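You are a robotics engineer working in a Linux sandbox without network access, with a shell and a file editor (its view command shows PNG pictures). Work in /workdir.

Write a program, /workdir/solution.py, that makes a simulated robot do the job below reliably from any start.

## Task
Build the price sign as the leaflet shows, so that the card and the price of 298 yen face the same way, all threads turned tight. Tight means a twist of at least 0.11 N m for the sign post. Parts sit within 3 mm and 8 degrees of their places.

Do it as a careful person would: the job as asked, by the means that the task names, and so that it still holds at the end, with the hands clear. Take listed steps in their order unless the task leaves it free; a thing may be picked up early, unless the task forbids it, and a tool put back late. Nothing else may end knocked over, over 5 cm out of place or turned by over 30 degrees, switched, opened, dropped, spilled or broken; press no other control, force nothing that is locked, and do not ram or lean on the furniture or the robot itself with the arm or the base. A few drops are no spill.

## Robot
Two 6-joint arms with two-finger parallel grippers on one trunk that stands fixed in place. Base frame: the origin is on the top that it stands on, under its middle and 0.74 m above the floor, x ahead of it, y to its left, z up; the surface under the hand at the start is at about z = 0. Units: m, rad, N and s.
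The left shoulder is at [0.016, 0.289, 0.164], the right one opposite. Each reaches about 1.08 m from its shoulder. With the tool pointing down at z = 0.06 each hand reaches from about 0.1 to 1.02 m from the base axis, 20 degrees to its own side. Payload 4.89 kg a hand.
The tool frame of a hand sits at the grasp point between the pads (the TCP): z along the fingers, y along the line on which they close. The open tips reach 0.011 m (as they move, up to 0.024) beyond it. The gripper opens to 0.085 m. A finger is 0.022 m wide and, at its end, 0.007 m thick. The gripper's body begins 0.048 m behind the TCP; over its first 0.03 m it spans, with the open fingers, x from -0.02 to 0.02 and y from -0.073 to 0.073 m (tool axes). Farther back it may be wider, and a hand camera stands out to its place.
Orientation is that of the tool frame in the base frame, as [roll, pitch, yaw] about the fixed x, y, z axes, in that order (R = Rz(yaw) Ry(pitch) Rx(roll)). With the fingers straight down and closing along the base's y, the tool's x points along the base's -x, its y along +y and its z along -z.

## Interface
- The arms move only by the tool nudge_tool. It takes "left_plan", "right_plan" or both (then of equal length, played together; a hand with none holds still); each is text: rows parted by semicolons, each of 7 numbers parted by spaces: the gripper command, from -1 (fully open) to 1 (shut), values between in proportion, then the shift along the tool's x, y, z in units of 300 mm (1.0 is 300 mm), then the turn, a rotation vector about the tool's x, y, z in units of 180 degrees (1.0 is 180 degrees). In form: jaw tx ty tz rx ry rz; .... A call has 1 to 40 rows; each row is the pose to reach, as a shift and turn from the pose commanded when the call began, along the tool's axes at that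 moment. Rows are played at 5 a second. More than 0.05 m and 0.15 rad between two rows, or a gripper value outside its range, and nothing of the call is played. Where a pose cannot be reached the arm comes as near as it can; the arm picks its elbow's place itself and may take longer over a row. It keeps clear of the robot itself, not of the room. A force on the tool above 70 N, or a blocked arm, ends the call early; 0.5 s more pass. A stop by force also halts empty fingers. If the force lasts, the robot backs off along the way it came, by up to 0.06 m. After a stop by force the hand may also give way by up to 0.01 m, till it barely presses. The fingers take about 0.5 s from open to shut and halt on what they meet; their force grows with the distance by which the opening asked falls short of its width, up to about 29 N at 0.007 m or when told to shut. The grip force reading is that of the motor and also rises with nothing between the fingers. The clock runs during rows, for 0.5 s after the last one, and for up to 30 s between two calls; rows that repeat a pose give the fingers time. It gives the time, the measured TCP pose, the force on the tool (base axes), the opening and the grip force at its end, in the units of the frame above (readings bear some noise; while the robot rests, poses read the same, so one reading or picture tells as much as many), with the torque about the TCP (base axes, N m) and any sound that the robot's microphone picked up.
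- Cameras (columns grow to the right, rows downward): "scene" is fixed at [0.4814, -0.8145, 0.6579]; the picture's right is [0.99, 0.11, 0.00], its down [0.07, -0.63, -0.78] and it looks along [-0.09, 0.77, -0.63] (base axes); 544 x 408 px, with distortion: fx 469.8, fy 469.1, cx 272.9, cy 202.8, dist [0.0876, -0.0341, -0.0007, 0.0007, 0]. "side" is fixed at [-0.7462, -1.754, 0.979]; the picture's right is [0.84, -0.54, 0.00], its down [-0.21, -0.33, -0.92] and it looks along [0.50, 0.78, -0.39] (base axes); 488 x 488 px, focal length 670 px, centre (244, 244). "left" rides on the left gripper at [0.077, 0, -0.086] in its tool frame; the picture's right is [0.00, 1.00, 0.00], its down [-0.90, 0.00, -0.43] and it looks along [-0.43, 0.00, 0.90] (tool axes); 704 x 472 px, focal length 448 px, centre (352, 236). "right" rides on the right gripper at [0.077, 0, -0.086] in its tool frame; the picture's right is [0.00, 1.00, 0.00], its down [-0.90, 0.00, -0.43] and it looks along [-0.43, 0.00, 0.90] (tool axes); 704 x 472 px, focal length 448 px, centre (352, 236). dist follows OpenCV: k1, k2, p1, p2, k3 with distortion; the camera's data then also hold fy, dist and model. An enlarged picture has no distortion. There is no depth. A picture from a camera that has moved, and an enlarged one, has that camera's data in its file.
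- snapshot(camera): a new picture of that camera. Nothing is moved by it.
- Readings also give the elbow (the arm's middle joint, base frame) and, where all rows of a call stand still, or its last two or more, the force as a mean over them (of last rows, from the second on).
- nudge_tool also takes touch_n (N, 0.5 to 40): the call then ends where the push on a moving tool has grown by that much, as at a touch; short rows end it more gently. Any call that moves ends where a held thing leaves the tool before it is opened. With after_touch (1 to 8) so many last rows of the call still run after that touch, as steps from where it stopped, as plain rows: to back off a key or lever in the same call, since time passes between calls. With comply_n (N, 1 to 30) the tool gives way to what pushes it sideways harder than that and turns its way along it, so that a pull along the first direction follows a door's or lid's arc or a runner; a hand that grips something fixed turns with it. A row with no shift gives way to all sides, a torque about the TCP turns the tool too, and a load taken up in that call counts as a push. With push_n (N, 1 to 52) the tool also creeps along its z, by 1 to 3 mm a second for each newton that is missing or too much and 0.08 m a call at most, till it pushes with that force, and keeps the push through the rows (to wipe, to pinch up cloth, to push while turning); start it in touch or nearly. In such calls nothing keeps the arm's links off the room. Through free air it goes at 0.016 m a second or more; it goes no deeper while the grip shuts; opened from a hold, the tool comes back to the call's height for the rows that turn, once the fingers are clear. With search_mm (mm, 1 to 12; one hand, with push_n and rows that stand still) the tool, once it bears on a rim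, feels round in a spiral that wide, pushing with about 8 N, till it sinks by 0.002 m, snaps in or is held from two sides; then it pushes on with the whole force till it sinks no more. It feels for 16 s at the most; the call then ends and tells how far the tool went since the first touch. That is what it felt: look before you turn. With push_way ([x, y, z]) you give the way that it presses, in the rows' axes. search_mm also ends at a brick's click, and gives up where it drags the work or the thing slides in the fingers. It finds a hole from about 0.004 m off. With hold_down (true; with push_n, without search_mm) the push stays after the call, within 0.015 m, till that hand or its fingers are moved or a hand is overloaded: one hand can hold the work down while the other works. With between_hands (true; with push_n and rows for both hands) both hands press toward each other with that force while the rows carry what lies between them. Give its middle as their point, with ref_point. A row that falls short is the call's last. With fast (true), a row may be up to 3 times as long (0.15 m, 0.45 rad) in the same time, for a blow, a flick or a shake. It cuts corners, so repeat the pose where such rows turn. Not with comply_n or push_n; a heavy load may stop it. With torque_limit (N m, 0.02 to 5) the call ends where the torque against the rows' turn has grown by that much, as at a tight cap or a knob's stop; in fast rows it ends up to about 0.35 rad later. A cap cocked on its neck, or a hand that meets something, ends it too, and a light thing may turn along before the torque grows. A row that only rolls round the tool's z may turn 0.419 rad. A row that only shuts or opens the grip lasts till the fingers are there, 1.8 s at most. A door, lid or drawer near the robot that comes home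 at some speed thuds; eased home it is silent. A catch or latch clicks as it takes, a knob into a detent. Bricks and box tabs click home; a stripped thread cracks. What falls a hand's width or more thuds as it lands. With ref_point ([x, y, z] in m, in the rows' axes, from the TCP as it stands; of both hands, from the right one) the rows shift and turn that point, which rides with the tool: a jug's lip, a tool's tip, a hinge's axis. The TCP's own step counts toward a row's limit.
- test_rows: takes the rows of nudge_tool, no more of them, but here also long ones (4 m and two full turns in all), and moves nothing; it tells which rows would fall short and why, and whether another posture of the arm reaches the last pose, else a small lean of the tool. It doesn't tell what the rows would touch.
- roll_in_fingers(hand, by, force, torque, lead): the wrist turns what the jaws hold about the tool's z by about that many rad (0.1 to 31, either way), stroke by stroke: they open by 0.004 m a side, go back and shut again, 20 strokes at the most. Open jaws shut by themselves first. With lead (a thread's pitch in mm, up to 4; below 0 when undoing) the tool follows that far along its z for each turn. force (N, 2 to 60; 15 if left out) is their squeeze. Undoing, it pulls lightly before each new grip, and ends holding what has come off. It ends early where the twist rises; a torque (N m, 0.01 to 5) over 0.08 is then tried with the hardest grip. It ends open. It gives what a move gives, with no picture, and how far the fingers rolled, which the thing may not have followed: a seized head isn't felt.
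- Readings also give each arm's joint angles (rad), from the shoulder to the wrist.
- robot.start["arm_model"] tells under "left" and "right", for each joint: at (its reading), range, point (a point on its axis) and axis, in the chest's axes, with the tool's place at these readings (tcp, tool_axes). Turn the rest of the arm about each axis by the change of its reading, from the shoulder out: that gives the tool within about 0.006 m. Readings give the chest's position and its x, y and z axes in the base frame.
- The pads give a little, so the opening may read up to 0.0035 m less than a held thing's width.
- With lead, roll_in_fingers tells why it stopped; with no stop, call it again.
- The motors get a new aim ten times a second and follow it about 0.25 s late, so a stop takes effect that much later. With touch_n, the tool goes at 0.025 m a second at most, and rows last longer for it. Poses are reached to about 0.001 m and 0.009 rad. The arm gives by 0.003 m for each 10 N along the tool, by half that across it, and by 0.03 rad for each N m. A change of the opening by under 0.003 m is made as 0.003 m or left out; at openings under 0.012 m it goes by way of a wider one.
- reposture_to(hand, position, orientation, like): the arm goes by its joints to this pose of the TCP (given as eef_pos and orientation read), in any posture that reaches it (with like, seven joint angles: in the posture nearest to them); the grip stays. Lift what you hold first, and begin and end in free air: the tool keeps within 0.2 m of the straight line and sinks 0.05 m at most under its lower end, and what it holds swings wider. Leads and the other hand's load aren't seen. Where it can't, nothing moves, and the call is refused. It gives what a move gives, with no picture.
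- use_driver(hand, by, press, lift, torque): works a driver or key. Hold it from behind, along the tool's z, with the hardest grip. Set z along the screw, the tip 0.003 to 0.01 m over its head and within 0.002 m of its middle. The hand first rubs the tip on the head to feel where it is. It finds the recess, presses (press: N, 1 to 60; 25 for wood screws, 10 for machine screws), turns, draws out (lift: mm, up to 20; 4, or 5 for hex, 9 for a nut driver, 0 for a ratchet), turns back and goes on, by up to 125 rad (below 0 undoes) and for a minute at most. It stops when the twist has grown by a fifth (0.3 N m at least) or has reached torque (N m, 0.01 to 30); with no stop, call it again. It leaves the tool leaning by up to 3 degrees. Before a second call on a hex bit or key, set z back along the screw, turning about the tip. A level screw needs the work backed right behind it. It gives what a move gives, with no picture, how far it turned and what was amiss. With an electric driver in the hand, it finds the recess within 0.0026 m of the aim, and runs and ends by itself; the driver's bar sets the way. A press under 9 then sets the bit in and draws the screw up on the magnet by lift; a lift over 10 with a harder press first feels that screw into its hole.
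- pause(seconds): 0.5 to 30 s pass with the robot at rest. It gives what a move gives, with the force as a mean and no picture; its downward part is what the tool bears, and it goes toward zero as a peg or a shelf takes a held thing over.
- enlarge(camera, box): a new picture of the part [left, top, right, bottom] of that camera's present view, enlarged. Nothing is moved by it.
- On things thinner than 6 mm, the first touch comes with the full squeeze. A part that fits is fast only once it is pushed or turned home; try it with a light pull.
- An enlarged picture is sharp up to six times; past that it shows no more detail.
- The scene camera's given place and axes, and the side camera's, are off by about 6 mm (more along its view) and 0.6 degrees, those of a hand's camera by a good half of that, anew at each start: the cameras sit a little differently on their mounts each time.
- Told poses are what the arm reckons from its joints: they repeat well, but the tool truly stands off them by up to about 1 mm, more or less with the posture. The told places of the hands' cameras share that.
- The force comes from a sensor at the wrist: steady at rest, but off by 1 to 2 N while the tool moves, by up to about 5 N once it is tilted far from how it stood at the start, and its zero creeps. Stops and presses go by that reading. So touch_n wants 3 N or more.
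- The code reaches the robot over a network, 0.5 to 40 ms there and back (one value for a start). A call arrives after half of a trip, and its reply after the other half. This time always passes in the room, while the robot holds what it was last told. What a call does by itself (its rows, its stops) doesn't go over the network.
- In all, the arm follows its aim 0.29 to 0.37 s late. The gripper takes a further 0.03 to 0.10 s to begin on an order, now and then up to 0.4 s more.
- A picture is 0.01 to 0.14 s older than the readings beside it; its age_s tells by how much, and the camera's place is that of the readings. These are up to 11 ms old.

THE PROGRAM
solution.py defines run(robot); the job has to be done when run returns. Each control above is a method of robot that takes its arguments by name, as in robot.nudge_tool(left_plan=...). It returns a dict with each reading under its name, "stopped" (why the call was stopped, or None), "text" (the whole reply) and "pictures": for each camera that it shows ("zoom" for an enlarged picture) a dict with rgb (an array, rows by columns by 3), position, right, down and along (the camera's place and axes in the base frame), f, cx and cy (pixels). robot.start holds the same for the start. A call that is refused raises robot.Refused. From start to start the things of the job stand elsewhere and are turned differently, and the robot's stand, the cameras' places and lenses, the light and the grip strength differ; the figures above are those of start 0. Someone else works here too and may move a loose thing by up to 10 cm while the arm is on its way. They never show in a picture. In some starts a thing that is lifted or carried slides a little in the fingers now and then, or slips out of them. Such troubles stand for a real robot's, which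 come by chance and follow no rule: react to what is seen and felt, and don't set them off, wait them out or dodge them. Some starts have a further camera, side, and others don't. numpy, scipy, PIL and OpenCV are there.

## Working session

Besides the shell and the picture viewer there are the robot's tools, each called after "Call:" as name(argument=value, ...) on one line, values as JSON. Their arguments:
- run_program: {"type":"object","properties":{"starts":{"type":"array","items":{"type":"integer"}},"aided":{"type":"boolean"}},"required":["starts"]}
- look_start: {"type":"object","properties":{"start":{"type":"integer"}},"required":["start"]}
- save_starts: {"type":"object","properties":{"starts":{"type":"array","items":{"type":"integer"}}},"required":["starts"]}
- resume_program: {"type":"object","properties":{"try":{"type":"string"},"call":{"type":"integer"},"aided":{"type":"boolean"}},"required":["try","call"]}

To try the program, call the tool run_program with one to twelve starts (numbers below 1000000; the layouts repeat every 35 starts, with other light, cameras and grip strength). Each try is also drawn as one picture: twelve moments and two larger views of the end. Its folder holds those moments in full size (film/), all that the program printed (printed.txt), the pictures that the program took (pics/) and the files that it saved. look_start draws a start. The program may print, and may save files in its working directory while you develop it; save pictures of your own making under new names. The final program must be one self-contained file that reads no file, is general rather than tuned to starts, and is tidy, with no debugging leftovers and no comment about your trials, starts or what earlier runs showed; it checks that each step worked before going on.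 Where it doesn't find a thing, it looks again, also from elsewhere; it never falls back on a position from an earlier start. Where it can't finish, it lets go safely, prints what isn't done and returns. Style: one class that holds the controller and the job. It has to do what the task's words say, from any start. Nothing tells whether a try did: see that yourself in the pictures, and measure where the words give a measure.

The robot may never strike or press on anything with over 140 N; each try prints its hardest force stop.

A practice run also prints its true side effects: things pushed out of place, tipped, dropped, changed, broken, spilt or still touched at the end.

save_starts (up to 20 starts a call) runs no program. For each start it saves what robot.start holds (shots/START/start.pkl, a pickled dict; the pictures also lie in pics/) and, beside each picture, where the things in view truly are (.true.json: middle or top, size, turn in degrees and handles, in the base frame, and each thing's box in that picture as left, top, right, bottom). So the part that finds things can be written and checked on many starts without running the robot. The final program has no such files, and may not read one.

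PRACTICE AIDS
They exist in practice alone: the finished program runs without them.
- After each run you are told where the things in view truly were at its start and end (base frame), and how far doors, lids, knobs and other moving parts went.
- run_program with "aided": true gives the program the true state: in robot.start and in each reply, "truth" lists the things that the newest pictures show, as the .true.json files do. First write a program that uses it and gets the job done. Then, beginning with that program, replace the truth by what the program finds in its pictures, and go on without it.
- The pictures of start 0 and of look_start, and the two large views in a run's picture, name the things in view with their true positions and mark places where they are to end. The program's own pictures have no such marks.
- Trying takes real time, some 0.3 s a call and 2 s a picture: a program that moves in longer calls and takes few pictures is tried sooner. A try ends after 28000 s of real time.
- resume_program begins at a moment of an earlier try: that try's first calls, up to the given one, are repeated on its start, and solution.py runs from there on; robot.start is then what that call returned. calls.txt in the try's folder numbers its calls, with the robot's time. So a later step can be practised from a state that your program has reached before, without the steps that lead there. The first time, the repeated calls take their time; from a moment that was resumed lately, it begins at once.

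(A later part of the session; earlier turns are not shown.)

```bash
cd /workdir/dev; ls; wc -l p*.py ../solution.py; cat p5_job.py
```

```text
a.txt
b.txt
ba.pkl
ba.py
bak
base0.py
before.txt
chk_rows.py
d1.txt
d2.txt
d3.txt
d4.txt
dry.py
dry_0.txt
dry_12.txt
dry_24.txt
dryb_1.txt
dryb_17.txt
dryc_16.txt
dryc_29.txt
dryd_0.txt
dryd_29.txt
e1.py
e2.py
e3.py
e4.py
e5.py
exp1.py
exp2.py
exp3.py
exp_base.py
f0.pkl
f0.txt
f1.pkl
f1.txt
fing.py
foot.pkl
foot2.pkl
g0.txt
g1.txt
kin.py
leaf.png
lg.sh
lg2.sh
lg3.sh
lib.py
lib_old.py
m1.png
m2.png
m_peek.png
mk.sh
mkstate.py
mont.py
o0.txt
o1.txt
off.py
p1_head.py
p1_looks.py
p1_parts.py
p2_arm.py
p2_init.py
p3_plan.py
p4_find.py
p4_see.py
p5_job.py
p6_run.py
r0.pk
r0a.pk
r1.pk
r1a.pk
s0.pk
s1.pk
scenes0.png
scenes1.png
scenes2.png
sub.py
t0.py
t1.py
t10.py
t11.py
t11s.py
t12.py
t13.py
t14.py
t14s.py
t15.py
t16.py
t17.py
t18.py
t19.py
t2.py
t20.py
t21.py
t22.py
t23.py
t24.py
t25.py
t26.py
t27.py
t28.py
t29.py
t3.py
t30.py
t31.py
t32.py
t33.py
t34.py
t4.py
t40.py
t41.py
t42.py
t43.py
t44.py
t45.py
t46.py
t47.py
t48.py
t49.py
t5.py
t50.py
t51.py
t52.py
t53.py
t54.py
t55.py
t56.py
t57.py
t58.py
t59.py
t6.py
t60.py
t61.py
t62.py
t63.py
t64.py
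t65.py
t66.py
t67.py
t68.py
t7.py
t70.py
t71.py
t72.py
t73.py
t74.py
t75.py
t8.py
t9.py
tidy.py
truth.py
x_blob.py
x_cap.py
x_card.py
x_carddrop.py
x_carry.py
x_diag.py
x_drop.py
x_exp.py
x_log.py
x_lose.py
x_peek.py
x_rail.py
x_rails.py
x_rest.py
x_shut.py
x_slide.py
x_slidefirst.py
x_state.py
x_truth.py
x_twist.py
   109 p1_head.py
   135 p1_looks.py
    75 p1_parts.py
   182 p2_arm.py
    16 p2_init.py
   316 p3_plan.py
   337 p4_find.py
   245 p4_see.py
   724 p5_job.py
     4 p6_run.py
  2143 ../solution.py
  4286 total
    # ------------------------------------------------------------------ taking

    def look_at_part(self, hand, part):
        """Measures anew where the part stands; tells whether it is about where it was thought to be."""
        views, holder = [self.picture(hand)], part.holder
        if holder:
            fit = self.locate_on_table(views, holder.kind, holder.pose, 0.002, 0.004, holder)
            if fit.count > 40 and fit.share < 0.25:
                return False
            if fit.count > 40 and fit.share > 0.7:
                self.place(holder, fit.pose)
        if holder and part.kind in LEANING:
            fit = self.locate_seated(views, part, part.pose)
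        else:
            fit = self.locate_on_table(views, part.kind, part.pose, 0.002, 0.005, part)
        is_seen = fit.share > (SURE if stands(part.pose) else 0.4)
        if is_seen:
            self.place(part, fit.pose)
        return is_seen

    def find_again(self, part, places):
        """Seeks a part that is lost; it may face any way now."""
        self.seek(part, self.empty_slots(part)[::2] if part.kind == "tile" else places + [part.home] * bool(part.home))
        if part.kind in PRINTS:
            # What cannot be read where it lies is read once it has been set aside.
            with suppress(Trouble):
                self.read([part])

    def approach(self, part, target):
        """Brings a hand just over the part and looks at it on the way; begins anew if it is not there any more."""
        for _ in range(5):
            demands = [(1, 8, 0)] * (not stands(part.pose)) + [(2, 16, -0.02), (np.inf, 16, -0.02)]
            way = next(filter(None, (self.choose_grasp(part, target, *demand) for demand in demands)), None)
            if way is None:
                self.misses.clear()
                raise Trouble(f"no hand gets at the {part.name}")
            hand = way.hand
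            self.misses.append(way.tool)
            self.make_way(hand, way.park)
            self.set_opening(hand, way.pinch.opening)
            self.travel(hand, self.stand_off(way.tool))
            if self.look_at_part(hand, part):
                grasp = part.pose @ inverse(way.grip)
                self.follow(hand, self.through([self.aim[hand], self.stand_off(grasp), shift(z=0.03) @ grasp], 0.03))
                if self.look_at_part(hand, part):
                    return way
                self.go(hand, self.stand_off(grasp))
            self.find_again(part, [])
        raise Trouble(f"the {part.name} is never where it was seen")

    def take(self, part, target):
        """Lifts the part; tells with which hand, and whether that grip can mount it."""
        if part.kind == "card" and abs(part.pose[2, 1]) > 0.6:
            return self.scoop(part), False
        way = self.approach(part, target)
        hand, grasp = way.hand, part.pose @ inverse(way.grip)
        self.play(hand, self.line(self.aim[hand], grasp, 0.005) + [grasp], touch_n=8)
        if self.tool(hand)[2, 3] > grasp[2, 3] + 0.0025:
            raise Trouble(f"the fingers met something on their way to the {part.name}")
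        if part.kind in RAILS:
            # Fingers that shut at full speed would strike the stiff rail hard.
            self.move_fingers(hand, way.pinch.width + 0.0035)
        self.move_fingers(hand, 0)
        self.held[hand], part.holder, part.pinch = part, None, way.pinch
        part.grip = part.first_grip = self.squared(inverse(self.tool(hand)) @ part.pose, part)
        self.check_hold(hand)
        self.go(hand, shift(z=0.03) @ grasp, 0.012)
        self.check_hold(hand)
        self.misses.clear()
        return hand, way.direct

    @staticmethod
    def squared(grip, part):
        """The grip as the pads make it: the part midway between them and flush with them."""
        frame = grip @ part.pinch.frame
        side = np.array([0, 1.0 if part.kind in ROUND_KINDS and part.pinch.frame[2, 2] > 0.5 else np.sign(frame[1, 1]), 0])
        axis = unit(frame[:3, 2] * [1, 0, 1])
        square = shift(frame[0, 3], 0, frame[2, 3])
        square[:3, :3] = np.c_[np.cross(side, axis), side, axis]
        return square @ inverse(part.pinch.frame)

    def has_hold(self, hand):
        return abs(self.opening(hand) - self.held[hand].pinch.width) < 0.003 + 0.02 * self.held[hand].pinch.width

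    def check_hold(self, hand):
        if not self.has_hold(hand):
            raise Trouble(f"the {self.held[hand].name} is not between the fingers")

    def find_load(self, view, hand):
        """The best fit of a held part that may have slid down or swung between the pads, with the grip that it shows;
        its share is 0 if the picture cannot tell."""
        part, tool, is_own = self.held[hand], self.tool(hand), view.hand == hand
        frame, fits = part.pinch.frame, []
        may_swing = part.kind in (*RAILS, "post") or not is_own or not part.pinch.mounts
        freedom = 0.0002 if is_own and part.pinch.mounts else 0.003, 0.0004, 0.004, 0.004, 0.04 if may_swing else 0.002, 0.003
        guesses = [(part.grip, 0.005 * k, 0) for k in (0, -1, *range(1, 8))] + [(part.first_grip, 0, 0)]
        guesses += [(part.grip, 0, 0.15 * k) for k in range(-6, 7) if k and may_swing]
        for grip, drop, swing in guesses:
            guess = shift(z=-drop) @ tool @ grip @ frame @ turn(y=swing) @ inverse(frame)
            fit = self.locate([view], part.kind, guess, freedom, 0.009 if swing else 0.0035, part, frame)
            fits.append(fit)
            # A guess loses by how far it departs from the present grip, and by how many of the part's edges it hides.
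            fit.rating = fit.share - 0.06 * (len(fits) > 1) - 2 * abs(drop) - 0.1 * abs(swing)
            fit.rating += 0.2 * min(fit.count / max(fits[0].count, 1), 1)
        best = max(fits, key=lambda fit: fit.rating * (fit.count > 12))
        best.grip = self.squared(inverse(tool) @ best.pose, part)
        best.share *= fits[0].count > 12
        return best

    def look_at_load(self, view, hand):
        """Notes a slide or swing of the held part that its hand's own camera shows; tells whether that camera can tell."""
        part = self.held[hand]
        self.check_hold(hand)
        if part.kind == "card":
            return False
        fit, coarse = self.find_load(view, hand), 2 if part.kind in RAILS else 1
        change = inverse(part.grip) @ fit.grip
        if fit.share > SURE and (abs(change[2, 3]) > 0.0025 * coarse or np.linalg.norm(rotation_vector(change)) > 0.04 * coarse):
            part.grip, part.pose = fit.grip, fit.pose
        return fit.share > 0.65 and part.kind not in RAILS and part.pinch.mounts and abs(part.grip[2, 2]) > 0.85

    def second_look(self, hand, place, final):
        """Measures the held part from the side with the other hand's camera, against what it is to go on."""
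        part, other = self.held[hand], OTHER[hand]
        outline = self.corners(part.kind)
        points = np.vstack([moved(part.pose, outline[outline[:, 2] < 0.02] * 1.05),
                            moved(shift(z=place.entry + 0.001) @ final, outline[outline[:, 2] == 0])])
        options = [option for side in (1, -1) for option in self.vantages(other, points, side * self.aim[hand][:3, 1])]
        self.set_opening(other, FULL_OPENING)
        options.sort(key=lambda option: -option.rating)
        poses = next(filter(None, (self.way_to(other, option.tool) for option in options[:6])), None)
        if poses is None:
            return
        parked = self.aim[other]
        with suppress(Trouble):
            self.follow(other, poses)
        view = self.picture(other)
        self.align(view, place.holder, 0.4)
        fit = self.find_load(view, hand)
        if fit.share > 0.5:
            part.grip, part.pose = fit.grip, fit.pose
        self.travel(other, parked)

    # ------------------------------------------------------------------ picking up the card when it lies flat

    def scoop_way(self, card, pose, spare):
        """How a finger gets under the top edge of the card at this pose and how the shut hand lifts that edge,
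        with that much room to spare for the palm; or None."""
        side, ways = np.sign(pose[2, 1]), []
        raised = pose @ turn(x=-side * max(SCOOP_SLOPE - np.arcsin(pose[2, 2]), 0))
        lift = shift(*moved(raised, [0, 0, 0.09]) - moved(pose, [0, 0, 0.09]) + 0.002 * UP)
        for hand, yaw, bearing in product(HANDS, (0, np.pi), PARKS[:2]):
            held = shift(z=0.09 - SCOOP_DEPTH) @ turn(z=yaw) @ DOWN @ shift(z=-self.tip_reach(SCOOP_OPENING))
            end, under = raised @ held, inverse(lift) @ raised @ shift(y=side * (SCOOP_OPENING / 2 - 0.002)) @ held
            start = shift(*0.01 * unit(pose[:3, 2] * [1, 1, 0])) @ under
            way = Record(hand=hand, park=bearing, start=start, under=under, end=end, grip=inverse(held), pinch=card.pinch)
            spheres = np.vstack([self.hand_shape(tool, SCOOP_OPENING)[-6:] for tool in (start, under)])
            parked = self.park_pose(OTHER[hand], bearing)
            gap = min(self.work_gap(hand, tool, SCOOP_OPENING, parked, card) for tool in (start @ shift(z=-0.06), start, under, end))
            if (gap > -0.004 and self.hand_shape(under, SCOOP_OPENING)[:, 2].min() > 0.005 and self.room_gap(spheres, card) > spare
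                    and any(self.placing(hand, card, way, self.pose_of(slot), [0], parked)[1] > 0 for slot in self.empty_slots(card))):
                way.rating = min(gap, 0.003) + 0.0005 * (bearing - abs(self.arm_shape(hand, start).roll))
                ways.append(way)
        return max(ways, key=lambda way: way.rating, default=None)

    def scoop(self, card):
        """Takes the lying card by its top edge, or by either long edge if its print is hidden; tells with which hand."""
        card.pinch = PINCHES["card"][0]
        for _ in range(5):
            if way := next(filter(None, (self.scoop_way(card, pose, 0.011) for pose in self.readings(card))), None):
                break
            if plan := self.carry_plan(card, *self.rack_rests(card)):
                self.lay_on_rack(card, *plan)
            else:
                self.slide(card)
            self.find_again(card, [])
        else:
            raise Trouble("no finger gets under the card")
        hand = way.hand
        self.make_way(hand, way.park)
        self.set_opening(hand, SCOOP_OPENING)
        self.travel(hand, way.start @ shift(z=-0.06))
        if self.play(hand, self.through([self.aim[hand], way.start, way.under], 0.005) + [way.under], touch_n=8):
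            raise Trouble("the fingers met something on their way under the card")
        self.move_fingers(hand, 0)
        self.go(hand, way.end, 0.01)
        self.held[hand], card.holder = card, None
        card.grip = card.first_grip = way.grip
        self.go(hand, shift(z=0.04) @ way.end, 0.012)
        self.check_hold(hand)
        return hand

    def readings(self, card):
        """The poses that the card may have, for all that is known of its print."""
        return [card.pose] if card.is_read else [card.pose, self.upended(card)]

    @staticmethod
    def middle_of(card):
        """A frame in the middle of the lying card, with z up and its top edge toward y."""
        return shift(z=0.045) @ turn(z=np.pi * (card.pose[2, 1] > 0)) @ inverse(ON_ITS_BACK)

    def has_room_for_two(self, card, pose, tools):
        """Tells whether both hands can stand as these tools do in the frame of the pose."""
        for hand, tool in tools.items():
            alone, paired = (self.body_gap(hand, pose @ tool, CLAMP_OPENING, other)
                             for other in (self.park_pose(OTHER[hand], PARKS[-1]), pose @ tools[OTHER[hand]]))
            if alone < -0.008 or paired < -0.035 or self.room_gap(
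                    np.vstack([self.hand_shape(pose @ tool, CLAMP_OPENING), self.arm_shape(hand, pose @ tool).bulk]), card) < -0.003:
                return False
        return True

    def clamps(self):
        """The ways in which the two tools can stand at the lying card's ends, in the frame of its middle."""
        return [{hand: turn(z=end + side) @ flat(-0.096, 0, self.tip_reach(CLAMP_OPENING) - 0.002, yaw) @ DOWN
                 for hand, side, yaw in zip(HANDS, (0, np.pi), yaws)} for *yaws, end in product((0, np.pi), repeat=3)]

    def can_clamp(self, card, pose):
        return any(self.has_room_for_two(card, pose, tools) for tools in self.clamps())

    def rack_rests(self, card):
        """Where both hands can lay the card's middle on a rack with its top edge jutting out, and where a finger then gets under it."""
        back = inverse(self.middle_of(card))
        rests = [rack.pose @ flat(0, 0, 0.023, yaw) @ shift(along, SHAPES[rack.kind][0, 3 + (quarter + 1) % 2] - 0.012) @ turn(z=skew)
                 for rack in (self.the("card rack"), self.the("tile rack")) for quarter, yaw in enumerate(ROUND[::3])
                 for along in ((0,) if quarter % 2 else (0, -0.05, 0.05)) for skew in (0, 0.3, -0.3, 0.6, -0.6)]
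        rests = [rest for rest in rests if self.gap_around(card, shift(z=0.004) @ rest @ back) > 0.003 and self.can_clamp(card, rest)]
        return rests, [rest for rest in rests if self.scoop_way(card, rest @ back, 0.018)]

    def carry_plan(self, card, rests, goals):
        """Poses for the lying card's middle that bring it to a goal, or else to a rest that is turned more like one,
< truncated lines 414-619 >
...d, place, attempt > 0)
            if self.insert(hand, goal, place.entry):
                return goal
        raise Trouble(f"the {self.held[hand].name} does not go into its place")

    def let_go(self, hand, pose, holder=None):
        """Opens the fingers and draws back from the part, which stays at this pose on the holder or settles on the table."""
        part, self.held[hand] = self.held[hand], None
        part.holder = holder
        self.place(part, pose if holder else resting(part.kind, pose)[0])
        self.move_fingers(hand, min(part.pinch.width + 0.014, part.pinch.opening))
        self.draw_back(hand)

    def set_aside(self, hand, target):
        """Puts the held part in a slot or on the table, to take it anew."""
        part = self.held[hand]
        self.look_at_load(self.picture(hand), hand)
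        place = self.stopover(hand, target, 1) or self.stopover(hand, None, 1)
        if place is None:
            raise Trouble(f"there is no room to set the {part.name} down")
        if place.holder:
            part.home = place
            self.let_go(hand, self.put(hand, place), place.holder)
            if not part.is_read:
                self.read([part])
        else:
            self.travel(hand, shift(z=0.05) @ place.seat @ inverse(part.grip))
            self.look_at_load(self.picture(hand), hand)
            self.go(hand, shift(z=0.03) @ place.seat @ inverse(part.grip), 0.02)
            self.lower(hand, resting(part.kind, place.seat)[0], 4)
            self.let_go(hand, place.seat)
            if part.kind in RAILS and not (stands(part.pose) and part.is_read):
                self.find_again(part, [])

    def put_down(self, hand):
        """Lowers the held part onto the table just as it sits in the fingers, or else onto what is under it, and lets go."""
        part = self.held[hand]
        goal, = resting(part.kind, turn(*rotation_vector(part.pose)))
        goal[:2, 3] = part.pose[:2, 3]
        for place in islice(self.free_spots(hand, part, resting(part.kind, turn(*rotation_vector(DOWN @ part.grip)))), 40):
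            if poses := self.way_within_reach(hand, shift(z=0.05) @ place.seat @ inverse(part.grip)):
                self.follow(hand, poses)
                goal = place.seat
                break
        self.lower(hand, shift(z=-0.01) @ goal, 4)
        self.let_go(hand, part.pose)

    # ------------------------------------------------------------------ screwing a post on

    def run_down(self, hand, post):
        """Rolls the rod of a post that stands on its stud between the upright fingers till its thread is snug."""
        hold, yaw = PINCHES["post"][0], heading(self.aim[hand] @ turn(z=np.pi / 2)) - np.pi / 2
        rod = flat(*post.pose[:3, 3], yaw) @ hold.frame @ DOWN @ shift(z=-PINCH_DEPTH)
        off = inverse(rod) @ self.aim[hand]
        if abs(off[2, 3]) > 0.006 or off[2, 2] < np.cos(0.05):
            self.move_fingers(hand, hold.opening)
            self.play(hand, self.line(self.aim[hand], rod, 0.005) + [rod], touch_n=8)
        for _ in range(4):
            self.reading = self.robot.roll_in_fingers(hand=hand, by=12.0, force=20, torque=0.09, lead=1.25)
            self.aim[hand] = self.tool(hand)
            self.set_opening(hand, self.opening(hand))
            if self.reading["stopped"]:
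                break
        post.is_snug = "twist" in (self.reading["stopped"] or "")
        if not post.is_snug:
            raise Trouble("the post's thread does not take")

    def sleeve_grip(self, post):
        """The hand, its park for the other arm and its pose on the post's thick sleeve that leave most room to turn."""
        def rating(option):
            hand, bearing, tool = option
            poses = [self.about(post, -angle) @ tool @ shift(z=-back) for angle in (0, 0.3, 0.6) for back in (0, 0.03, 0.07)]
            gap = min(self.work_gap(hand, pose, 0.045, self.park_pose(OTHER[hand], bearing), post) for pose in poses)
            roll = rotation_vector(inverse(tool) @ self.aim[hand])[2]
            return min(gap, 0.012) + 0.002 * (hand == self.busy) + 0.001 * bearing - 0.003 * abs(roll)
        centre = shift(*post.pose[:3, 3] + 0.026 * UP)
        tools = [centre @ turn(z=yaw) @ turn(y=-0.66) @ DOWN @ shift(0.004, 0, -PINCH_DEPTH) for yaw in np.arange(24) * np.pi / 12]
        return max(product(HANDS, PARKS[:2], tools), key=rating)

    @staticmethod
    def about(post, angle):
        return shift(*post.pose[:3, 3]) @ turn(z=angle) @ shift(*-post.pose[:3, 3])

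    def twist(self, hand, post):
        """The torque that the post puts on the hand, about the post's axis."""
        lever = self.tool(hand)[:3, 3] - post.pose[:3, 3]
        return self.reading[hand + "_torque"][2] + np.cross(lever, self.force(hand))[2]

    def mean_twist(self, hand, post, count):
        twists = [self.twist(hand, post)]
        for _ in range(count - 1):
            self.reading = self.robot.pause(seconds=0.5)
            twists.append(self.twist(hand, post))
        return np.mean(twists)

    def tighten(self, post):
        """Turns the post by its sleeve, which gives the fingers more hold than the rod, to the firm end of its thread."""
        for stroke in range(4):
            hand, bearing, tool = self.sleeve_grip(post)
            self.make_way(hand, bearing)
            self.set_opening(hand, 0.045)
            self.travel(hand, tool @ shift(z=-0.07))
            self.go(hand, tool @ shift(z=-0.03), 0.02)
            fit = self.locate_with_load([self.picture(hand)], self.sign, (0.002, 0.002, 0, 0, 0, 0.02), 0.005)
            if fit.share < 0.35 or apart(fit.pose @ post.seat, post.pose) > 0.004:
                raise Trouble("the foot is not where it was")
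            if self.play(hand, self.line(self.aim[hand], tool, 0.005) + [tool], touch_n=8):
                raise Trouble("the fingers met something on their way to the post's sleeve")
            zero, twists = self.mean_twist(hand, post, 6), [0.0]
            self.move_fingers(hand, 0)
            for angle in np.linspace(0.033, 0.6, 18):
                self.play(hand, [self.about(post, -angle) @ tool] * 3)
                twists.append(self.mean_twist(hand, post, 2) - zero)
                if min(twists[-2:]) > FIRM:
                    break
            self.move_fingers(hand, 0.045)
            self.go(hand, self.aim[hand] @ shift(z=-0.07), 0.02)
            if min(twists[-2:]) > FIRM or stroke and np.mean(twists[-6:]) > TIGHT:
                return
        raise Trouble("the post does not get tight")

    def screw_home(self, post, target):
        """Runs a post that stands on its stud down, unless that is done, and tightens it."""
        if not post.is_snug:
            hand = self.approach(post, target).hand
            self.run_down(hand, post)
            self.draw_back(hand)
        self.place(post, self.pose_of(target))
        self.tighten(post)

    # ------------------------------------------------------------------ the job

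    def is_home(self, part, place):
        off = inverse(place.seat) @ part.seat if part.holder is place.holder else shift(1)
        play = 0.003, 0.003, BEARING["post"][1] if part.kind == "post" else 0.003
        return (np.abs(off[:3, 3]) < play).all() and off[2, 2] > np.cos(0.1) and (part.kind not in LEANING or off[0, 0] > 0)

    def sits(self, views, part, least=0):
        """Tells whether the pictures show the part where it was put; None if fewer points of its edges are in their sight."""
        fit = self.locate_seated(views, part, part.pose)
        is_there = fit.share > (SURE if part.kind in ROUND_KINDS else 0.4) and np.abs((fit.pose - part.pose)[:3, 3]).max() < 0.003
        return bool(is_there) if fit.count >= least else None

    def loose_steps(self):
        """The done steps whose parts could be knocked off the sign; the red rail shuts in what is under it."""
        steps = [step for step in self.steps if step.is_done and step.name not in ("post", "black rail")]
        return steps[max((index for index, step in enumerate(steps) if step.name == "red rail"), default=0):]

    def inspect(self):
        """Looks the sign over from its front or back; the step of a part that has gone from it is to be done again."""
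        unseen, views = self.loose_steps(), []
        while unseen and len(views) < 3:
            facing = self.sign.pose[:3, 1] * (1 if len(views) == 1 else -1)
            points = np.vstack([moved(step.part.pose, self.corners(step.part.kind)) for step in unseen]) + 0.026 * facing
            views.append(self.picture(self.go_and_look(points, facing, views)))
            if not self.align(views[-1], self.sign, 0.65):
                self.seek_holder(self.sign, views[-1:])
                self.align(views[-1], self.sign, 0.4)
            unseen = [step for step in unseen if not self.sits(views[-1:], step.part, 20)]
        self.is_in_doubt = False
        gone = [step for step in unseen if self.sits(views, step.part, 25) is False]
        for step in gone:
            step.is_done, step.part.holder = False, None
        if gone:
            raise Trouble(f"the {gone[0].name} is no longer in its place")

    def straighten(self, hand, hold):
        """The card has play in its slot: pinches the flag as it was held, over the slot, till the card stands upright."""
        card, tool, against = self.the("card"), self.sign.pose @ hold, 0.0
        if np.linalg.norm((self.aim[hand] - tool)[:3, 3]) > 0.07:
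            self.make_way(hand, self.best_park(hand, [tool]))
            self.set_opening(hand, 0.03)
            self.travel(hand, tool @ shift(z=-0.06))
        for pinches in range(5):
            views = [self.picture(hand)]
            self.confirm(views, self.sign)
            fit = self.locate_seated(views, card, card.pose)
            if fit.share < 0.5 or abs(fit.lean) < (0.016 if pinches < 3 else 0.028):
                return
            against += 0.025 * fit.lean * (pinches > 0)
            tool = shift(*against * card.pose[:3, 1]) @ self.sign.pose @ hold
            self.set_opening(hand, 0.03)
            self.go(hand, tool @ shift(z=-0.05))
            if self.play(hand, self.line(self.aim[hand], tool, 0.005) + [tool], touch_n=8):
                raise Trouble("the fingers met something on their way to the flag")
            for opening in (0, 0.008, 0.026):
                self.move_fingers(hand, opening)
            self.go(hand, tool @ shift(z=-0.06), 0.02)
        raise Trouble("the card does not stay upright")

    def lies_on_foot(self, part):
        return not part.holder and self.distance_to(self.sign, moved(part.pose, self.corners(part.kind)) * [1, 1, 0]).min() < 0.012

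    def bring(self, part, target):
        """Takes the part in a grip that suits its place and puts it there. A sign that may have been upset is looked over
        first, once the part is off it."""
        for _ in range(6):
            if self.is_in_doubt and not self.lies_on_foot(part):
                self.inspect()
            hand, direct = self.take(part, target)
            if direct and part.is_read and not self.is_in_doubt:
                break
            self.set_aside(hand, target)
        else:
            raise Trouble(f"no grip on the {part.name} suits its place")
        goal = self.put(hand, target)
        if part.kind == "post":
            self.run_down(hand, part)
        if part.kind == "flag":
            lean = shift(*(self.pose_of(target) - goal)[:3, 3])
            goal = lean @ goal
            self.go(hand, lean @ self.aim[hand], 0.002)
            self.flag_hold = hand, inverse(self.sign.pose) @ self.aim[hand]
        self.let_go(hand, goal, self.sign)
        if not self.sits([self.picture(hand)], part):
            raise Trouble(f"the {part.name} did not stay in its place")

    def still_holds(self, hand):
        """Tells whether the hand has its part yet; opens the fingers if it has lost it."""
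        part = self.held[hand]
        if part:
            self.play(hand, [self.aim[hand]] * 3)
            if not self.has_hold(hand):
                self.held[hand], part.pose = None, self.at_height(part.pose, 0)
                self.move_fingers(hand, part.pinch.opening)
        return bool(self.held[hand])

    def free_hands(self, target=None):
        """After a mishap: puts down what is still held and draws the hands back."""
        for hand in HANDS:
            with suppress(*self.mishaps):
                if self.still_holds(hand):
                    self.set_aside(hand, target)
            if self.still_holds(hand):
                self.put_down(hand)
            if self.aim[hand][2, 3] < 0.25:
                self.draw_back(hand)

    def mount(self, step):
        """Does a step of the leaflet, from wherever an earlier try has left its part."""
        if step.part:
            self.free_hands(step)
            self.find_again(step.part, [step])
        else:
            loose = [thing for thing in self.things if thing.name == step.name and all(thing is not other.part for other in self.steps)]
            step.part = min(loose, key=lambda thing: apart(thing.pose, self.pose_of(step)))
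        self.is_in_doubt |= step.name == "red rail"
        if not self.is_home(step.part, step):
            self.bring(step.part, step)
        if step.name == "post":
            self.screw_home(step.part, step)
        if self.steps_left() == [step] and self.flag_hold:
            self.straighten(*self.flag_hold)
        step.is_done = True
        if not self.steps_left():
            self.inspect()

    def attempt(self, step):
        """One try at a step; gives the job up once the step has failed too often or for too long."""
        began = self.reading["clock"]
        try:
            self.mount(step)
        except self.mishaps as mishap:
            print(f"{step.name}: {mishap}")
            self.is_in_doubt = bool(self.loose_steps())
            step.failures.append(self.reading["clock"] - began)
            if len(step.failures) > 9 or sum(step.failures) > PATIENCE:
                raise Trouble(f"the {step.name} could not be mounted") from mishap

    def steps_left(self):
        return [step for step in self.steps if not step.is_done]

    def build(self):
        """Does the leaflet's steps in their order, as far as they succeed, and leaves the hands empty and clear."""
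        try:
            self.survey()
            for step in self.steps:
                step.holder = self.sign
            while self.steps_left():
                self.attempt(self.steps_left()[0])
        except self.mishaps as mishap:
            print(f"Giving up: {mishap}.")
            with suppress(*self.mishaps):
                self.free_hands()
        for hand in HANDS:
            with suppress(*self.mishaps):
                self.park(hand)
        left = ", ".join(step.name for step in self.steps_left())
        print(f"Not done: {left}." if left else "The sign is built.")
```

```bash
cd /workdir/dev; sed -n 195,420p p5_job.py
```

```text
        return [card.pose] if card.is_read else [card.pose, self.upended(card)]

    @staticmethod
    def middle_of(card):
        """A frame in the middle of the lying card, with z up and its top edge toward y."""
        return shift(z=0.045) @ turn(z=np.pi * (card.pose[2, 1] > 0)) @ inverse(ON_ITS_BACK)

    def has_room_for_two(self, card, pose, tools):
        """Tells whether both hands can stand as these tools do in the frame of the pose."""
        for hand, tool in tools.items():
            alone, paired = (self.body_gap(hand, pose @ tool, CLAMP_OPENING, other)
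                             for other in (self.park_pose(OTHER[hand], PARKS[-1]), pose @ tools[OTHER[hand]]))
            if alone < -0.008 or paired < -0.035 or self.room_gap(
                    np.vstack([self.hand_shape(pose @ tool, CLAMP_OPENING), self.arm_shape(hand, pose @ tool).bulk]), card) < -0.003:
                return False
        return True

    def clamps(self):
        """The ways in which the two tools can stand at the lying card's ends, in the frame of its middle."""
        return [{hand: turn(z=end + side) @ flat(-0.096, 0, self.tip_reach(CLAMP_OPENING) - 0.002, yaw) @ DOWN
                 for hand, side, yaw in zip(HANDS, (0, np.pi), yaws)} for *yaws, end in product((0, np.pi), repeat=3)]

    def can_clamp(self, card, pose):
        return any(self.has_room_for_two(card, pose, tools) for tools in self.clamps())

    def rack_rests(self, card):
        """Where both hands can lay the card's middle on a rack with its top edge jutting out, and where a finger then gets under it."""
        back = inverse(self.middle_of(card))
        rests = [rack.pose @ flat(0, 0, 0.023, yaw) @ shift(along, SHAPES[rack.kind][0, 3 + (quarter + 1) % 2] - 0.012) @ turn(z=skew)
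                 for rack in (self.the("card rack"), self.the("tile rack")) for quarter, yaw in enumerate(ROUND[::3])
                 for along in ((0,) if quarter % 2 else (0, -0.05, 0.05)) for skew in (0, 0.3, -0.3, 0.6, -0.6)]
        rests = [rest for rest in rests if self.gap_around(card, shift(z=0.004) @ rest @ back) > 0.003 and self.can_clamp(card, rest)]
        return rests, [rest for rest in rests if self.scoop_way(card, rest @ back, 0.018)]

    def carry_plan(self, card, rests, goals):
        """Poses for the lying card's middle that bring it to a goal, or else to a rest that is turned more like one,
        and both tools; or None."""
        def turn_left(pose, ends=goals):
            return min((abs(wrapped(heading(pose) - heading(end))) for end in ends), default=0)
        middle = self.middle_of(card)
        starts = [pose @ middle for pose in self.readings(card)]
        pairs = sorted(product(starts, goals), key=lambda pair: apart(*pair) + 0.1 * turn_left(pair[0], pair[1:]))
        pairs += [(starts[0], rest) for rest in sorted(rests, key=turn_left) if turn_left(rest) < min(map(turn_left, starts)) - 0.4]
        for (start, goal), tools in product(pairs, self.clamps()):
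            for height in (0.06, 0.1, 0.2) if all(self.has_room_for_two(card, end, tools) for end in (start, goal)) else ():
                keys = [start, self.at_height(start, height), self.at_height(goal, height), goal]
                if all(self.gap_around(card, pose @ inverse(middle)) > 0.015 and self.has_room_for_two(card, pose, tools)
                       for pose in self.line(*keys[1:3], 0.03)):
                    for step in np.arange(0.006, 0.036, 0.002):
                        if len(poses := self.through(keys, step)) < 35:
                            return [start] * 5 + poses + [goal], tools
        return None

    def slid_poses(self, card):
        """The poses that the lying card settles in as it is slid straight any way, till it would run against something."""
        middle, poses = self.middle_of(card), []
        start = flat(*(card.pose @ middle)[:2, 3], 0, heading(card.pose @ middle))
        others = [thing for thing in self.things if thing is not card]
        ground = np.vstack([moved(inverse(start) @ thing.pose, self.corners(thing.kind, 0.01)) for thing in others])
        ground = ground[(ground[:, 2] > 0.008) & (ground[:, 2] < 0.065)]
        half = np.array([0.083, 0.043])
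        table = np.array([(*half * corner, 0) for corner in product((-1, 1), repeat=2)])
        for angle in np.arange(16) * np.pi / 8:
            plane = None
            for far in np.arange(0, 0.25, 0.005):
                step = moved(turn(z=angle), [far, 0, 0])
                under = np.vstack([table, (ground - step)[(np.abs(ground - step)[:, :2] < half).all(1)]])
                places, heights = np.c_[np.ones(len(under)), under[:, :2]], under[:, 2]
                spot = moved(start, step)[:2]
                if far and (heights - places @ plane).max() > 0.003 or (np.clip(spot, *TABLE) != spot).any():
                    break
                # Pressed in its middle, the card sinks to the lowest plane that lies over all that is under it.
                plane = linprog([1, 0, 0], -places, -heights, bounds=(None, None)).x
                poses.append(start @ shift(*step + (plane[0] + 0.002) * UP) @ turn(plane[2], -plane[1]) @ inverse(middle))
        return sorted(poses[::3], key=lambda pose: apart(pose @ middle, start))

    def slides(self, card):
        """The ways in which a hand can slide the lying card, the shortest first."""
        middle = self.middle_of(card)
        start = card.pose @ middle
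        tools = [shift(*start[:3, 3]) @ turn(z=yaw) @ turn(y=tilt) @ DOWN @ shift(z=-self.tip_reach(CLAMP_OPENING) - 0.012)
                 for tilt in (0, -0.5) for yaw in ROUND]
        ways = [Record(hand=hand, tool=tool, park=self.best_park(hand, [tool])) for tool in tools for hand in HANDS]

        def has_room(way, goal):
            return all(self.work_gap(way.hand, tool, CLAMP_OPENING, self.park_pose(OTHER[way.hand], way.park), card) > 0.002
                       for tool in self.line(goal, way.tool, 0.04) + [goal])
        ways = [way for way in ways if has_room(way, way.tool @ shift(z=-0.06))]
        for pose in self.slid_poses(card):
            step = (pose @ middle - start)[:3, 3]
            if np.hypot(*step[:2]) > 0.012 and (way := next((way for way in ways if has_room(way, shift(*step) @ way.tool)), None)):
                yield Record(**vars(way), step=step[:2], pose=pose)

    def choose_slide(self, card):
        """The shortest slide after which a finger gets under the card, or else both hands can lift it."""
        slides, middle, rests = list(self.slides(card)), self.middle_of(card), self.rack_rests(card)
        with self.supposing(card):
            for way in slides:
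                card.pose = way.pose
                if any(self.scoop_way(card, pose, 0.018) for pose in self.readings(card)):
                    return way
            for way in islice((way for way in slides if self.can_clamp(card, way.pose @ middle)), 2, 60, 5):
                card.pose = way.pose
                if self.carry_plan(card, *rests):
                    return way
        raise Trouble("there is no room to pick the card up")

    def slide(self, card):
        """Presses lightly on the lying card and slides it to where it can be picked up."""
        way = self.choose_slide(card)
        hand = way.hand
        self.make_way(hand, way.park)
        self.set_opening(hand, CLAMP_OPENING)
        self.travel(hand, way.tool @ shift(z=-0.03))
        if not self.play(hand, self.through([self.aim[hand], way.tool, shift(z=-0.02) @ way.tool], 0.003), touch_n=3):
            raise Trouble("the fingers do not meet the card")
        poses = self.line(self.aim[hand], shift(*way.step) @ self.aim[hand], 0.0025)
        self.play(hand, [self.aim[hand]] * 3 + poses, push_n=5, push_way=(-UP @ self.aim[hand][:3, :3]).tolist())
        self.aim[hand], card.pose = self.tool(hand), way.pose
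        self.go(hand, shift(z=0.02) @ self.aim[hand] @ shift(z=-0.04), 0.02)

    def lay_on_rack(self, card, poses, tools):
        """Clamps the lying card between the sides of the finger tips of both hands and lays it on a rack."""
        beside = {hand: poses[0] @ shift(np.sign(tool[0, 3]) * 0.005, 0, -0.002) @ tool for hand, tool in tools.items()}
        self.make_way("right", PARKS[0])
        for hand in ("right", "left"):
            self.set_opening(hand, CLAMP_OPENING)
            self.travel(hand, beside[hand] @ shift(z=-0.03))
        rows = {}
        for hand in HANDS:
            if self.play(hand, self.line(self.aim[hand], beside[hand], 0.003) + [beside[hand]], touch_n=3):
                self.play(hand, [self.aim[hand] @ shift(z=-0.001)] * 2)
            if self.tool(hand)[2, 3] > beside[hand][2, 3] + 0.009:
                raise Trouble("a finger does not get down beside the card")
            rows |= self.plan(hand, [pose @ inverse(poses[0]) @ self.aim[hand] for pose in poses])
        self.reading = self.robot.nudge_tool(**rows, push_n=18, between_hands=True)
        self.aim = {hand: self.tool(hand) for hand in HANDS}
        card.pose = poses[-1] @ inverse(poses[0]) @ card.pose
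        for hand in HANDS:
            outward = unit((self.aim[hand] - self.aim[OTHER[hand]])[:3, 3])
            self.go(hand, shift(*0.008 * outward + 0.002 * UP) @ self.aim[hand], 0.004)
        for hand in HANDS:
            self.go(hand, shift(z=0.06) @ self.aim[hand])

    # ------------------------------------------------------------------ putting in place

    def lookout(self, hand, goal, entry):
        """The tool's pose for a look at the goal: over it, or beside it if the held part would hide it."""
        part = self.held[hand]
        over = shift(z=entry + 0.05) @ goal @ inverse(part.grip)
        if part.kind not in RAILS:
            return over
        ahead = unit(over[:3, 0] * [1, 1, 0])
        return max((shift(*0.04 * ahead + side * over[:3, 1] + 0.01 * UP) @ over for side in (0.09, -0.09)),
                   key=lambda tool: min(self.travel_gaps(hand, tool)[:2]))

    def find_holder(self, hand, holder, views):
        """Looks for a holder that does not show as it should: from either side with the same hand, then with the other."""
        start = self.aim[hand]
        for side in (0.08, -0.08):
            if poses := self.way_within_reach(hand, shift(*side * start[:3, 1] + 0.06 * UP) @ start):
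                self.follow(hand, poses)
                views.append(self.picture(hand))
            if self.track(views, holder):
                return
        self.seek_holder(holder, views)
        self.make_way(hand, PARKS[0])

    def hover(self, hand, place, from_the_side):
        """Brings the held part over its place, wherever that is now, and measures both; gives the part's goal."""
        part, holder, is_found = self.held[hand], place.holder, False
        for _ in range(4):
            angle, gap = self.placing(hand, part, part, holder.pose @ place.seat, TURNS[part.kind])
            if gap < -0.004:
                raise Trouble(f"the {part.name} sits too far askew in the fingers")
            seat, grip = place.seat @ turn(z=angle), part.grip
            self.travel(hand, self.lookout(hand, holder.pose @ seat, place.entry))
            view = self.picture(hand)
            is_plain = self.look_at_load(view, hand)
            if not self.confirm([view], holder) and not is_found:
                self.find_holder(hand, holder, [view])
                is_found = True
                continue
            goal = holder.pose @ seat
            if part.kind == "flag":
                goal = self.on_card(view, goal)
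            if from_the_side or not is_plain:
                self.go(hand, shift(z=place.entry + 0.04) @ goal @ inverse(part.grip) if part.kind in RAILS else self.aim[hand], 0.02)
                self.second_look(hand, place, goal)
            if np.linalg.norm(rotation_vector(inverse(grip) @ part.grip)) < 0.06:
                return goal
        raise Trouble(f"the {part.name} does not get over its place")

    def on_card(self, view, goal):
        """The flag's goal moved onto the card's top edge, as the card leans in its slot."""
        card = self.the("card")
        fit = self.locate_seated([view], card, card.pose)
        edge = moved(inverse(goal) @ fit.pose @ turn(x=fit.lean), [0, 0, 0.09])
        return goal @ shift(y=edge[1] * (fit.share > 0.5))

    def height_over(self, hand, goal):
        return (self.tool(hand) @ self.held[hand].grip)[2, 3] - goal[2, 3]

    def lower(self, hand, goal, force):
        """Lowers the held part, slowly where it may meet something, till it bears; tells how far above the goal."""
        way, drops = self.height_over(hand, goal) + 0.007, [0.0]
        while drops[-1] < way:
            drops.append(drops[-1] + (0.005 if 0.008 < drops[-1] < way - 0.02 else 0.002))
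        self.play(hand, [shift(z=-min(drop, way)) @ self.aim[hand] for drop in drops[1:] + [way]], touch_n=force)
        self.check_hold(hand)
        return self.height_over(hand, goal)

    def feel_in(self, hand):
        """Pushes the held part down on the rim that it bears on and feels round for the opening."""
        self.play(hand, [self.aim[hand]] * 3, push_n=8, search_mm=4, push_way=(-UP @ self.aim[hand][:3, :3]).tolist())
        self.aim[hand] = self.tool(hand)
        self.check_hold(hand)

    def insert(self, hand, goal, entry):
        """Feels the held part into its seat; tells whether it bears there."""
        part = self.held[hand]
        least, most = BEARING.get(part.kind, (-0.005, 0.005))
        mouth = shift(z=entry + 0.006) @ goal @ inverse(part.grip)
        self.go(hand, shift(z=0.04) @ mouth, 0.02)
        if not self.play(hand, self.line(self.aim[hand], mouth, 0.005), touch_n=5):
            self.play(hand, [shift(*(mouth - self.tool(hand))[:3, 3]) @ self.aim[hand]] * 2)
```

```bash
cd /workdir/dev; cat t72.py; cat x_card.py x_slidefirst.py x_carddrop.py; cat x_drop.py; cat sub.py mk.sh; ls -ld --time-style=full-iso ../*/ | tail; nproc
```

```text
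from t70 import *
def chain_of(d,c):
    out=''
    for _ in range(6):
        if any(d.scoop_way(c,p,0.011) for p in d.readings(c)): return out+'S'
        R=d.rack_rests(c)
        if p:=d.carry_plan(c,*R):
            out+='C(%.0f)'%np.degrees(wrapped(heading(p[0][-1])-heading(p[0][0]))); c.pose=p[0][-1]@inverse(p[0][0])@c.pose; continue
        try: w=d.choose_slide(c); c.pose=w.pose; out+='D(%.0f)'%(1000*np.hypot(*w.step))
        except Trouble: return out+' NONE goals %d/%d %s'%(len(R[1]),len(R[0]),sorted({int(np.degrees(heading(g))) for g in R[1]}))
    return out+' LOOP'
if __name__=='__main__':
  for k,(st,pose,v) in enumerate(pickle.load(open(sys.argv[1],'rb'))):
    if v not in sys.argv[2]: continue
    d,c=at_card(st); c.pose=pose; c.is_read=pose[2,1]<0; t=time.time(); r=chain_of(d,c)
    print(st,r,*(['k%d'%k,moved(pose,[0,0,.045]).round(3),'up' if c.is_read else 'down','%.0f'%np.degrees(heading(pose))] if ' ' in r else []),'%.0fs'%(time.time()-t),end='\n' if ' ' in r else '; ',flush=True)
class Finished(Exception): pass
class Cards(Logged):
    left = 0; first = 7
    def put(self, hand, place):
        if place.holder is not self.sign: return super().put(hand, place)
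        self.log('RECOVERED', self.err(self.held[hand].kind, self.held[hand].pose))
        if not self.left:
            self.set_aside(hand, None); raise Finished
        self.left -= 1; self.armed = True
        return super().put(hand, place)
    def state(self, tag):
        self.log('  ' + tag, ' '.join('%s %s F%s o%.1f' % (h[0], mm(self.tool(h)[:3, 3]), self.force(h).round(0).tolist(), self.opening(h) * 1000) for h in HANDS))
    def scoop(self, card):
        self.log('SCOOP', card.pose[:3, 3].round(3), card.pose[2, :3].round(2), 'read', card.is_read)
        hand = self.tagged('scoop', super().scoop, card); self.state('scooped'); self.picture(hand); self.log('  held', self.err('card', card.pose)); return hand
    def choose_slide(self, card):
        t = time.process_time(); way = super().choose_slide(card)
        self.log('SLIDE', way.hand, mm(way.step), 'tilt %.2f' % way.tool[2, 2], '%.0fs' % (time.process_time() - t)); return way
    def slide(self, card):
        self.tagged('slide', super().slide, card); self.picture(self.busy); self.log('  slid', self.err('card', card.pose))
    def lay_on_rack(self, card, *a):
        self.log('LAY turn %.0f' % np.degrees(wrapped(heading(a[0][-1]) - heading(a[0][0])))); inner = self.robot.r; outer = self
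        def nudge(**k):
            both = 'left_plan' in k and 'right_plan' in k
            if both: outer.state('before')
            out = inner.nudge_tool(**k); outer.robot.n += 1
            if both:
                outer.reading = out; outer.state('after'); outer.log('  text', str(out['stopped'])[:200])
                s = inner.snapshot(camera='scene'); outer.robot.truth = s.get('truth') or []
                cv2.imwrite('lay%03d.png' % outer.n, s['pictures']['scene']['rgb'][:, :, ::-1].astype(np.uint8)); t = outer.true('card', card.pose); t and outer.log('  true card', t.centre.round(3), t.tilt)
            return out
        self.robot.nudge_tool = nudge
        try: self.tagged('lay', super().lay_on_rack, card, *a)
        finally: del self.robot.nudge_tool
        self.log('  laid', moved(card.pose, [0, 0, 0.045]).round(3))
    def build(self):
        self.survey(); self.todo = []; self.left = 2
        try: self.only(self.steps[-2])
        except Finished: pass
        except self.mishaps as m: self.log('TROUBLE gave up', m); self.free_hands()
        for hand in HANDS: self.park(hand)
Logged = Cards
class SlideFirst(Logged):
    first = 9; deny = False
    def scoop(self, card):
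        self.deny = not getattr(self, 'gave_up', False); self.gave_up = False
        return super().scoop(card)
    def carry_plan(self, *a):
        deny, self.deny = self.deny, False
        return None if deny else super().carry_plan(*a)
    def choose_slide(self, card):
        self.gave_up = True; way = super().choose_slide(card); self.gave_up = False; return way
Logged = SlideFirst
class CardDrop(Logged):
    first = 4
    put, build = Dropper.put, SignBuilder.build
    def survey(self):
        super().survey(); self.todo = ['card']
Logged = CardDrop
class Dropper(Logged):
    todo = (); armed = False; first = 2
    def survey(self):
        super().survey(); seed = int(self.things[1].pose[0, 3] * 1e6); self.rng = np.random.default_rng(seed)
        self.todo = [str(self.rng.choice(x)) for x in (['post', 'post', 'black rail'], ['tile 2', 'tile 9'], ['tile 8', 'tile yen'], ['tube', 'red rail', 'tube'], ['cap', 'flag', 'flag'])]
    def take(self, part, target):
        out = super().take(part, target)
        if part.name in self.todo: self.todo.remove(part.name); self.armed = True
        return out
    def travel(self, hand, goal):
        if not (self.armed and self.held[hand]): return super().travel(hand, goal)
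        self.armed = False; poses = self.way_to(hand, goal); k = int(self.rng.integers(min(self.first, len(poses) - 3), min(14, len(poses) - 2))); part = self.held[hand]
        back = inverse(self.aim[hand]); self.set_opening(hand, part.pinch.width + 0.01)
        rows = [[1.0 if i < k else self.jaw[hand], *(back @ p)[:3, 3] / 0.3, *rotation_vector(back @ p) / np.pi] for i, p in enumerate(poses[:k + 2])]
        reply = self.robot.nudge_tool(**{hand + '_plan': '; '.join(' '.join('%.6f' % v for v in r) for r in rows)})
        self.aim[hand] = poses[k + 1]; self.keep_reading(hand, reply); self.play(hand, [self.aim[hand]] * 2)
        raise Trouble('DROPPED row %d from %.2f' % (k, part.pose[2, 3]))
Logged = Dropper
def sub(f,a,b):
    s=open(f).read(); assert s.count(a)==1,(f,a,s.count(a)); open(f,'w').write(s.replace(a,b))
def cut(f,a,b,new):
    s=open(f).read(); i=s.index(a); j=s.index(b,i+1) if b else len(s); open(f,'w').write(s[:i]+new+s[j:])
#!/bin/bash
cd /workdir/dev; cat p1_head.py p1_parts.py p1_looks.py p2_init.py p2_arm.py p3_plan.py p4_see.py p4_find.py p5_job.py "$@" > ${OUT:-../solution.py}; python3 -c "import ast;ast.parse(open('${OUT:-../solution.py}').read())"
drwxr-xr-x   3 agent agent  4096 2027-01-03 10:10:29.638184770 +0000 ../dev/
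drwxr-xr-x   2 agent agent  4096 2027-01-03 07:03:35.585648668 +0000 ../pics/
drwxr-xr-x 236 agent agent 12288 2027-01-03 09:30:32.834070187 +0000 ../runs/
drwxr-xr-x  37 agent agent  4096 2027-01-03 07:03:47.365649231 +0000 ../shots/
drwxr-xr-x   3 agent agent  4096 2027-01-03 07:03:35.580078210 +0000 ../start0/
2
```

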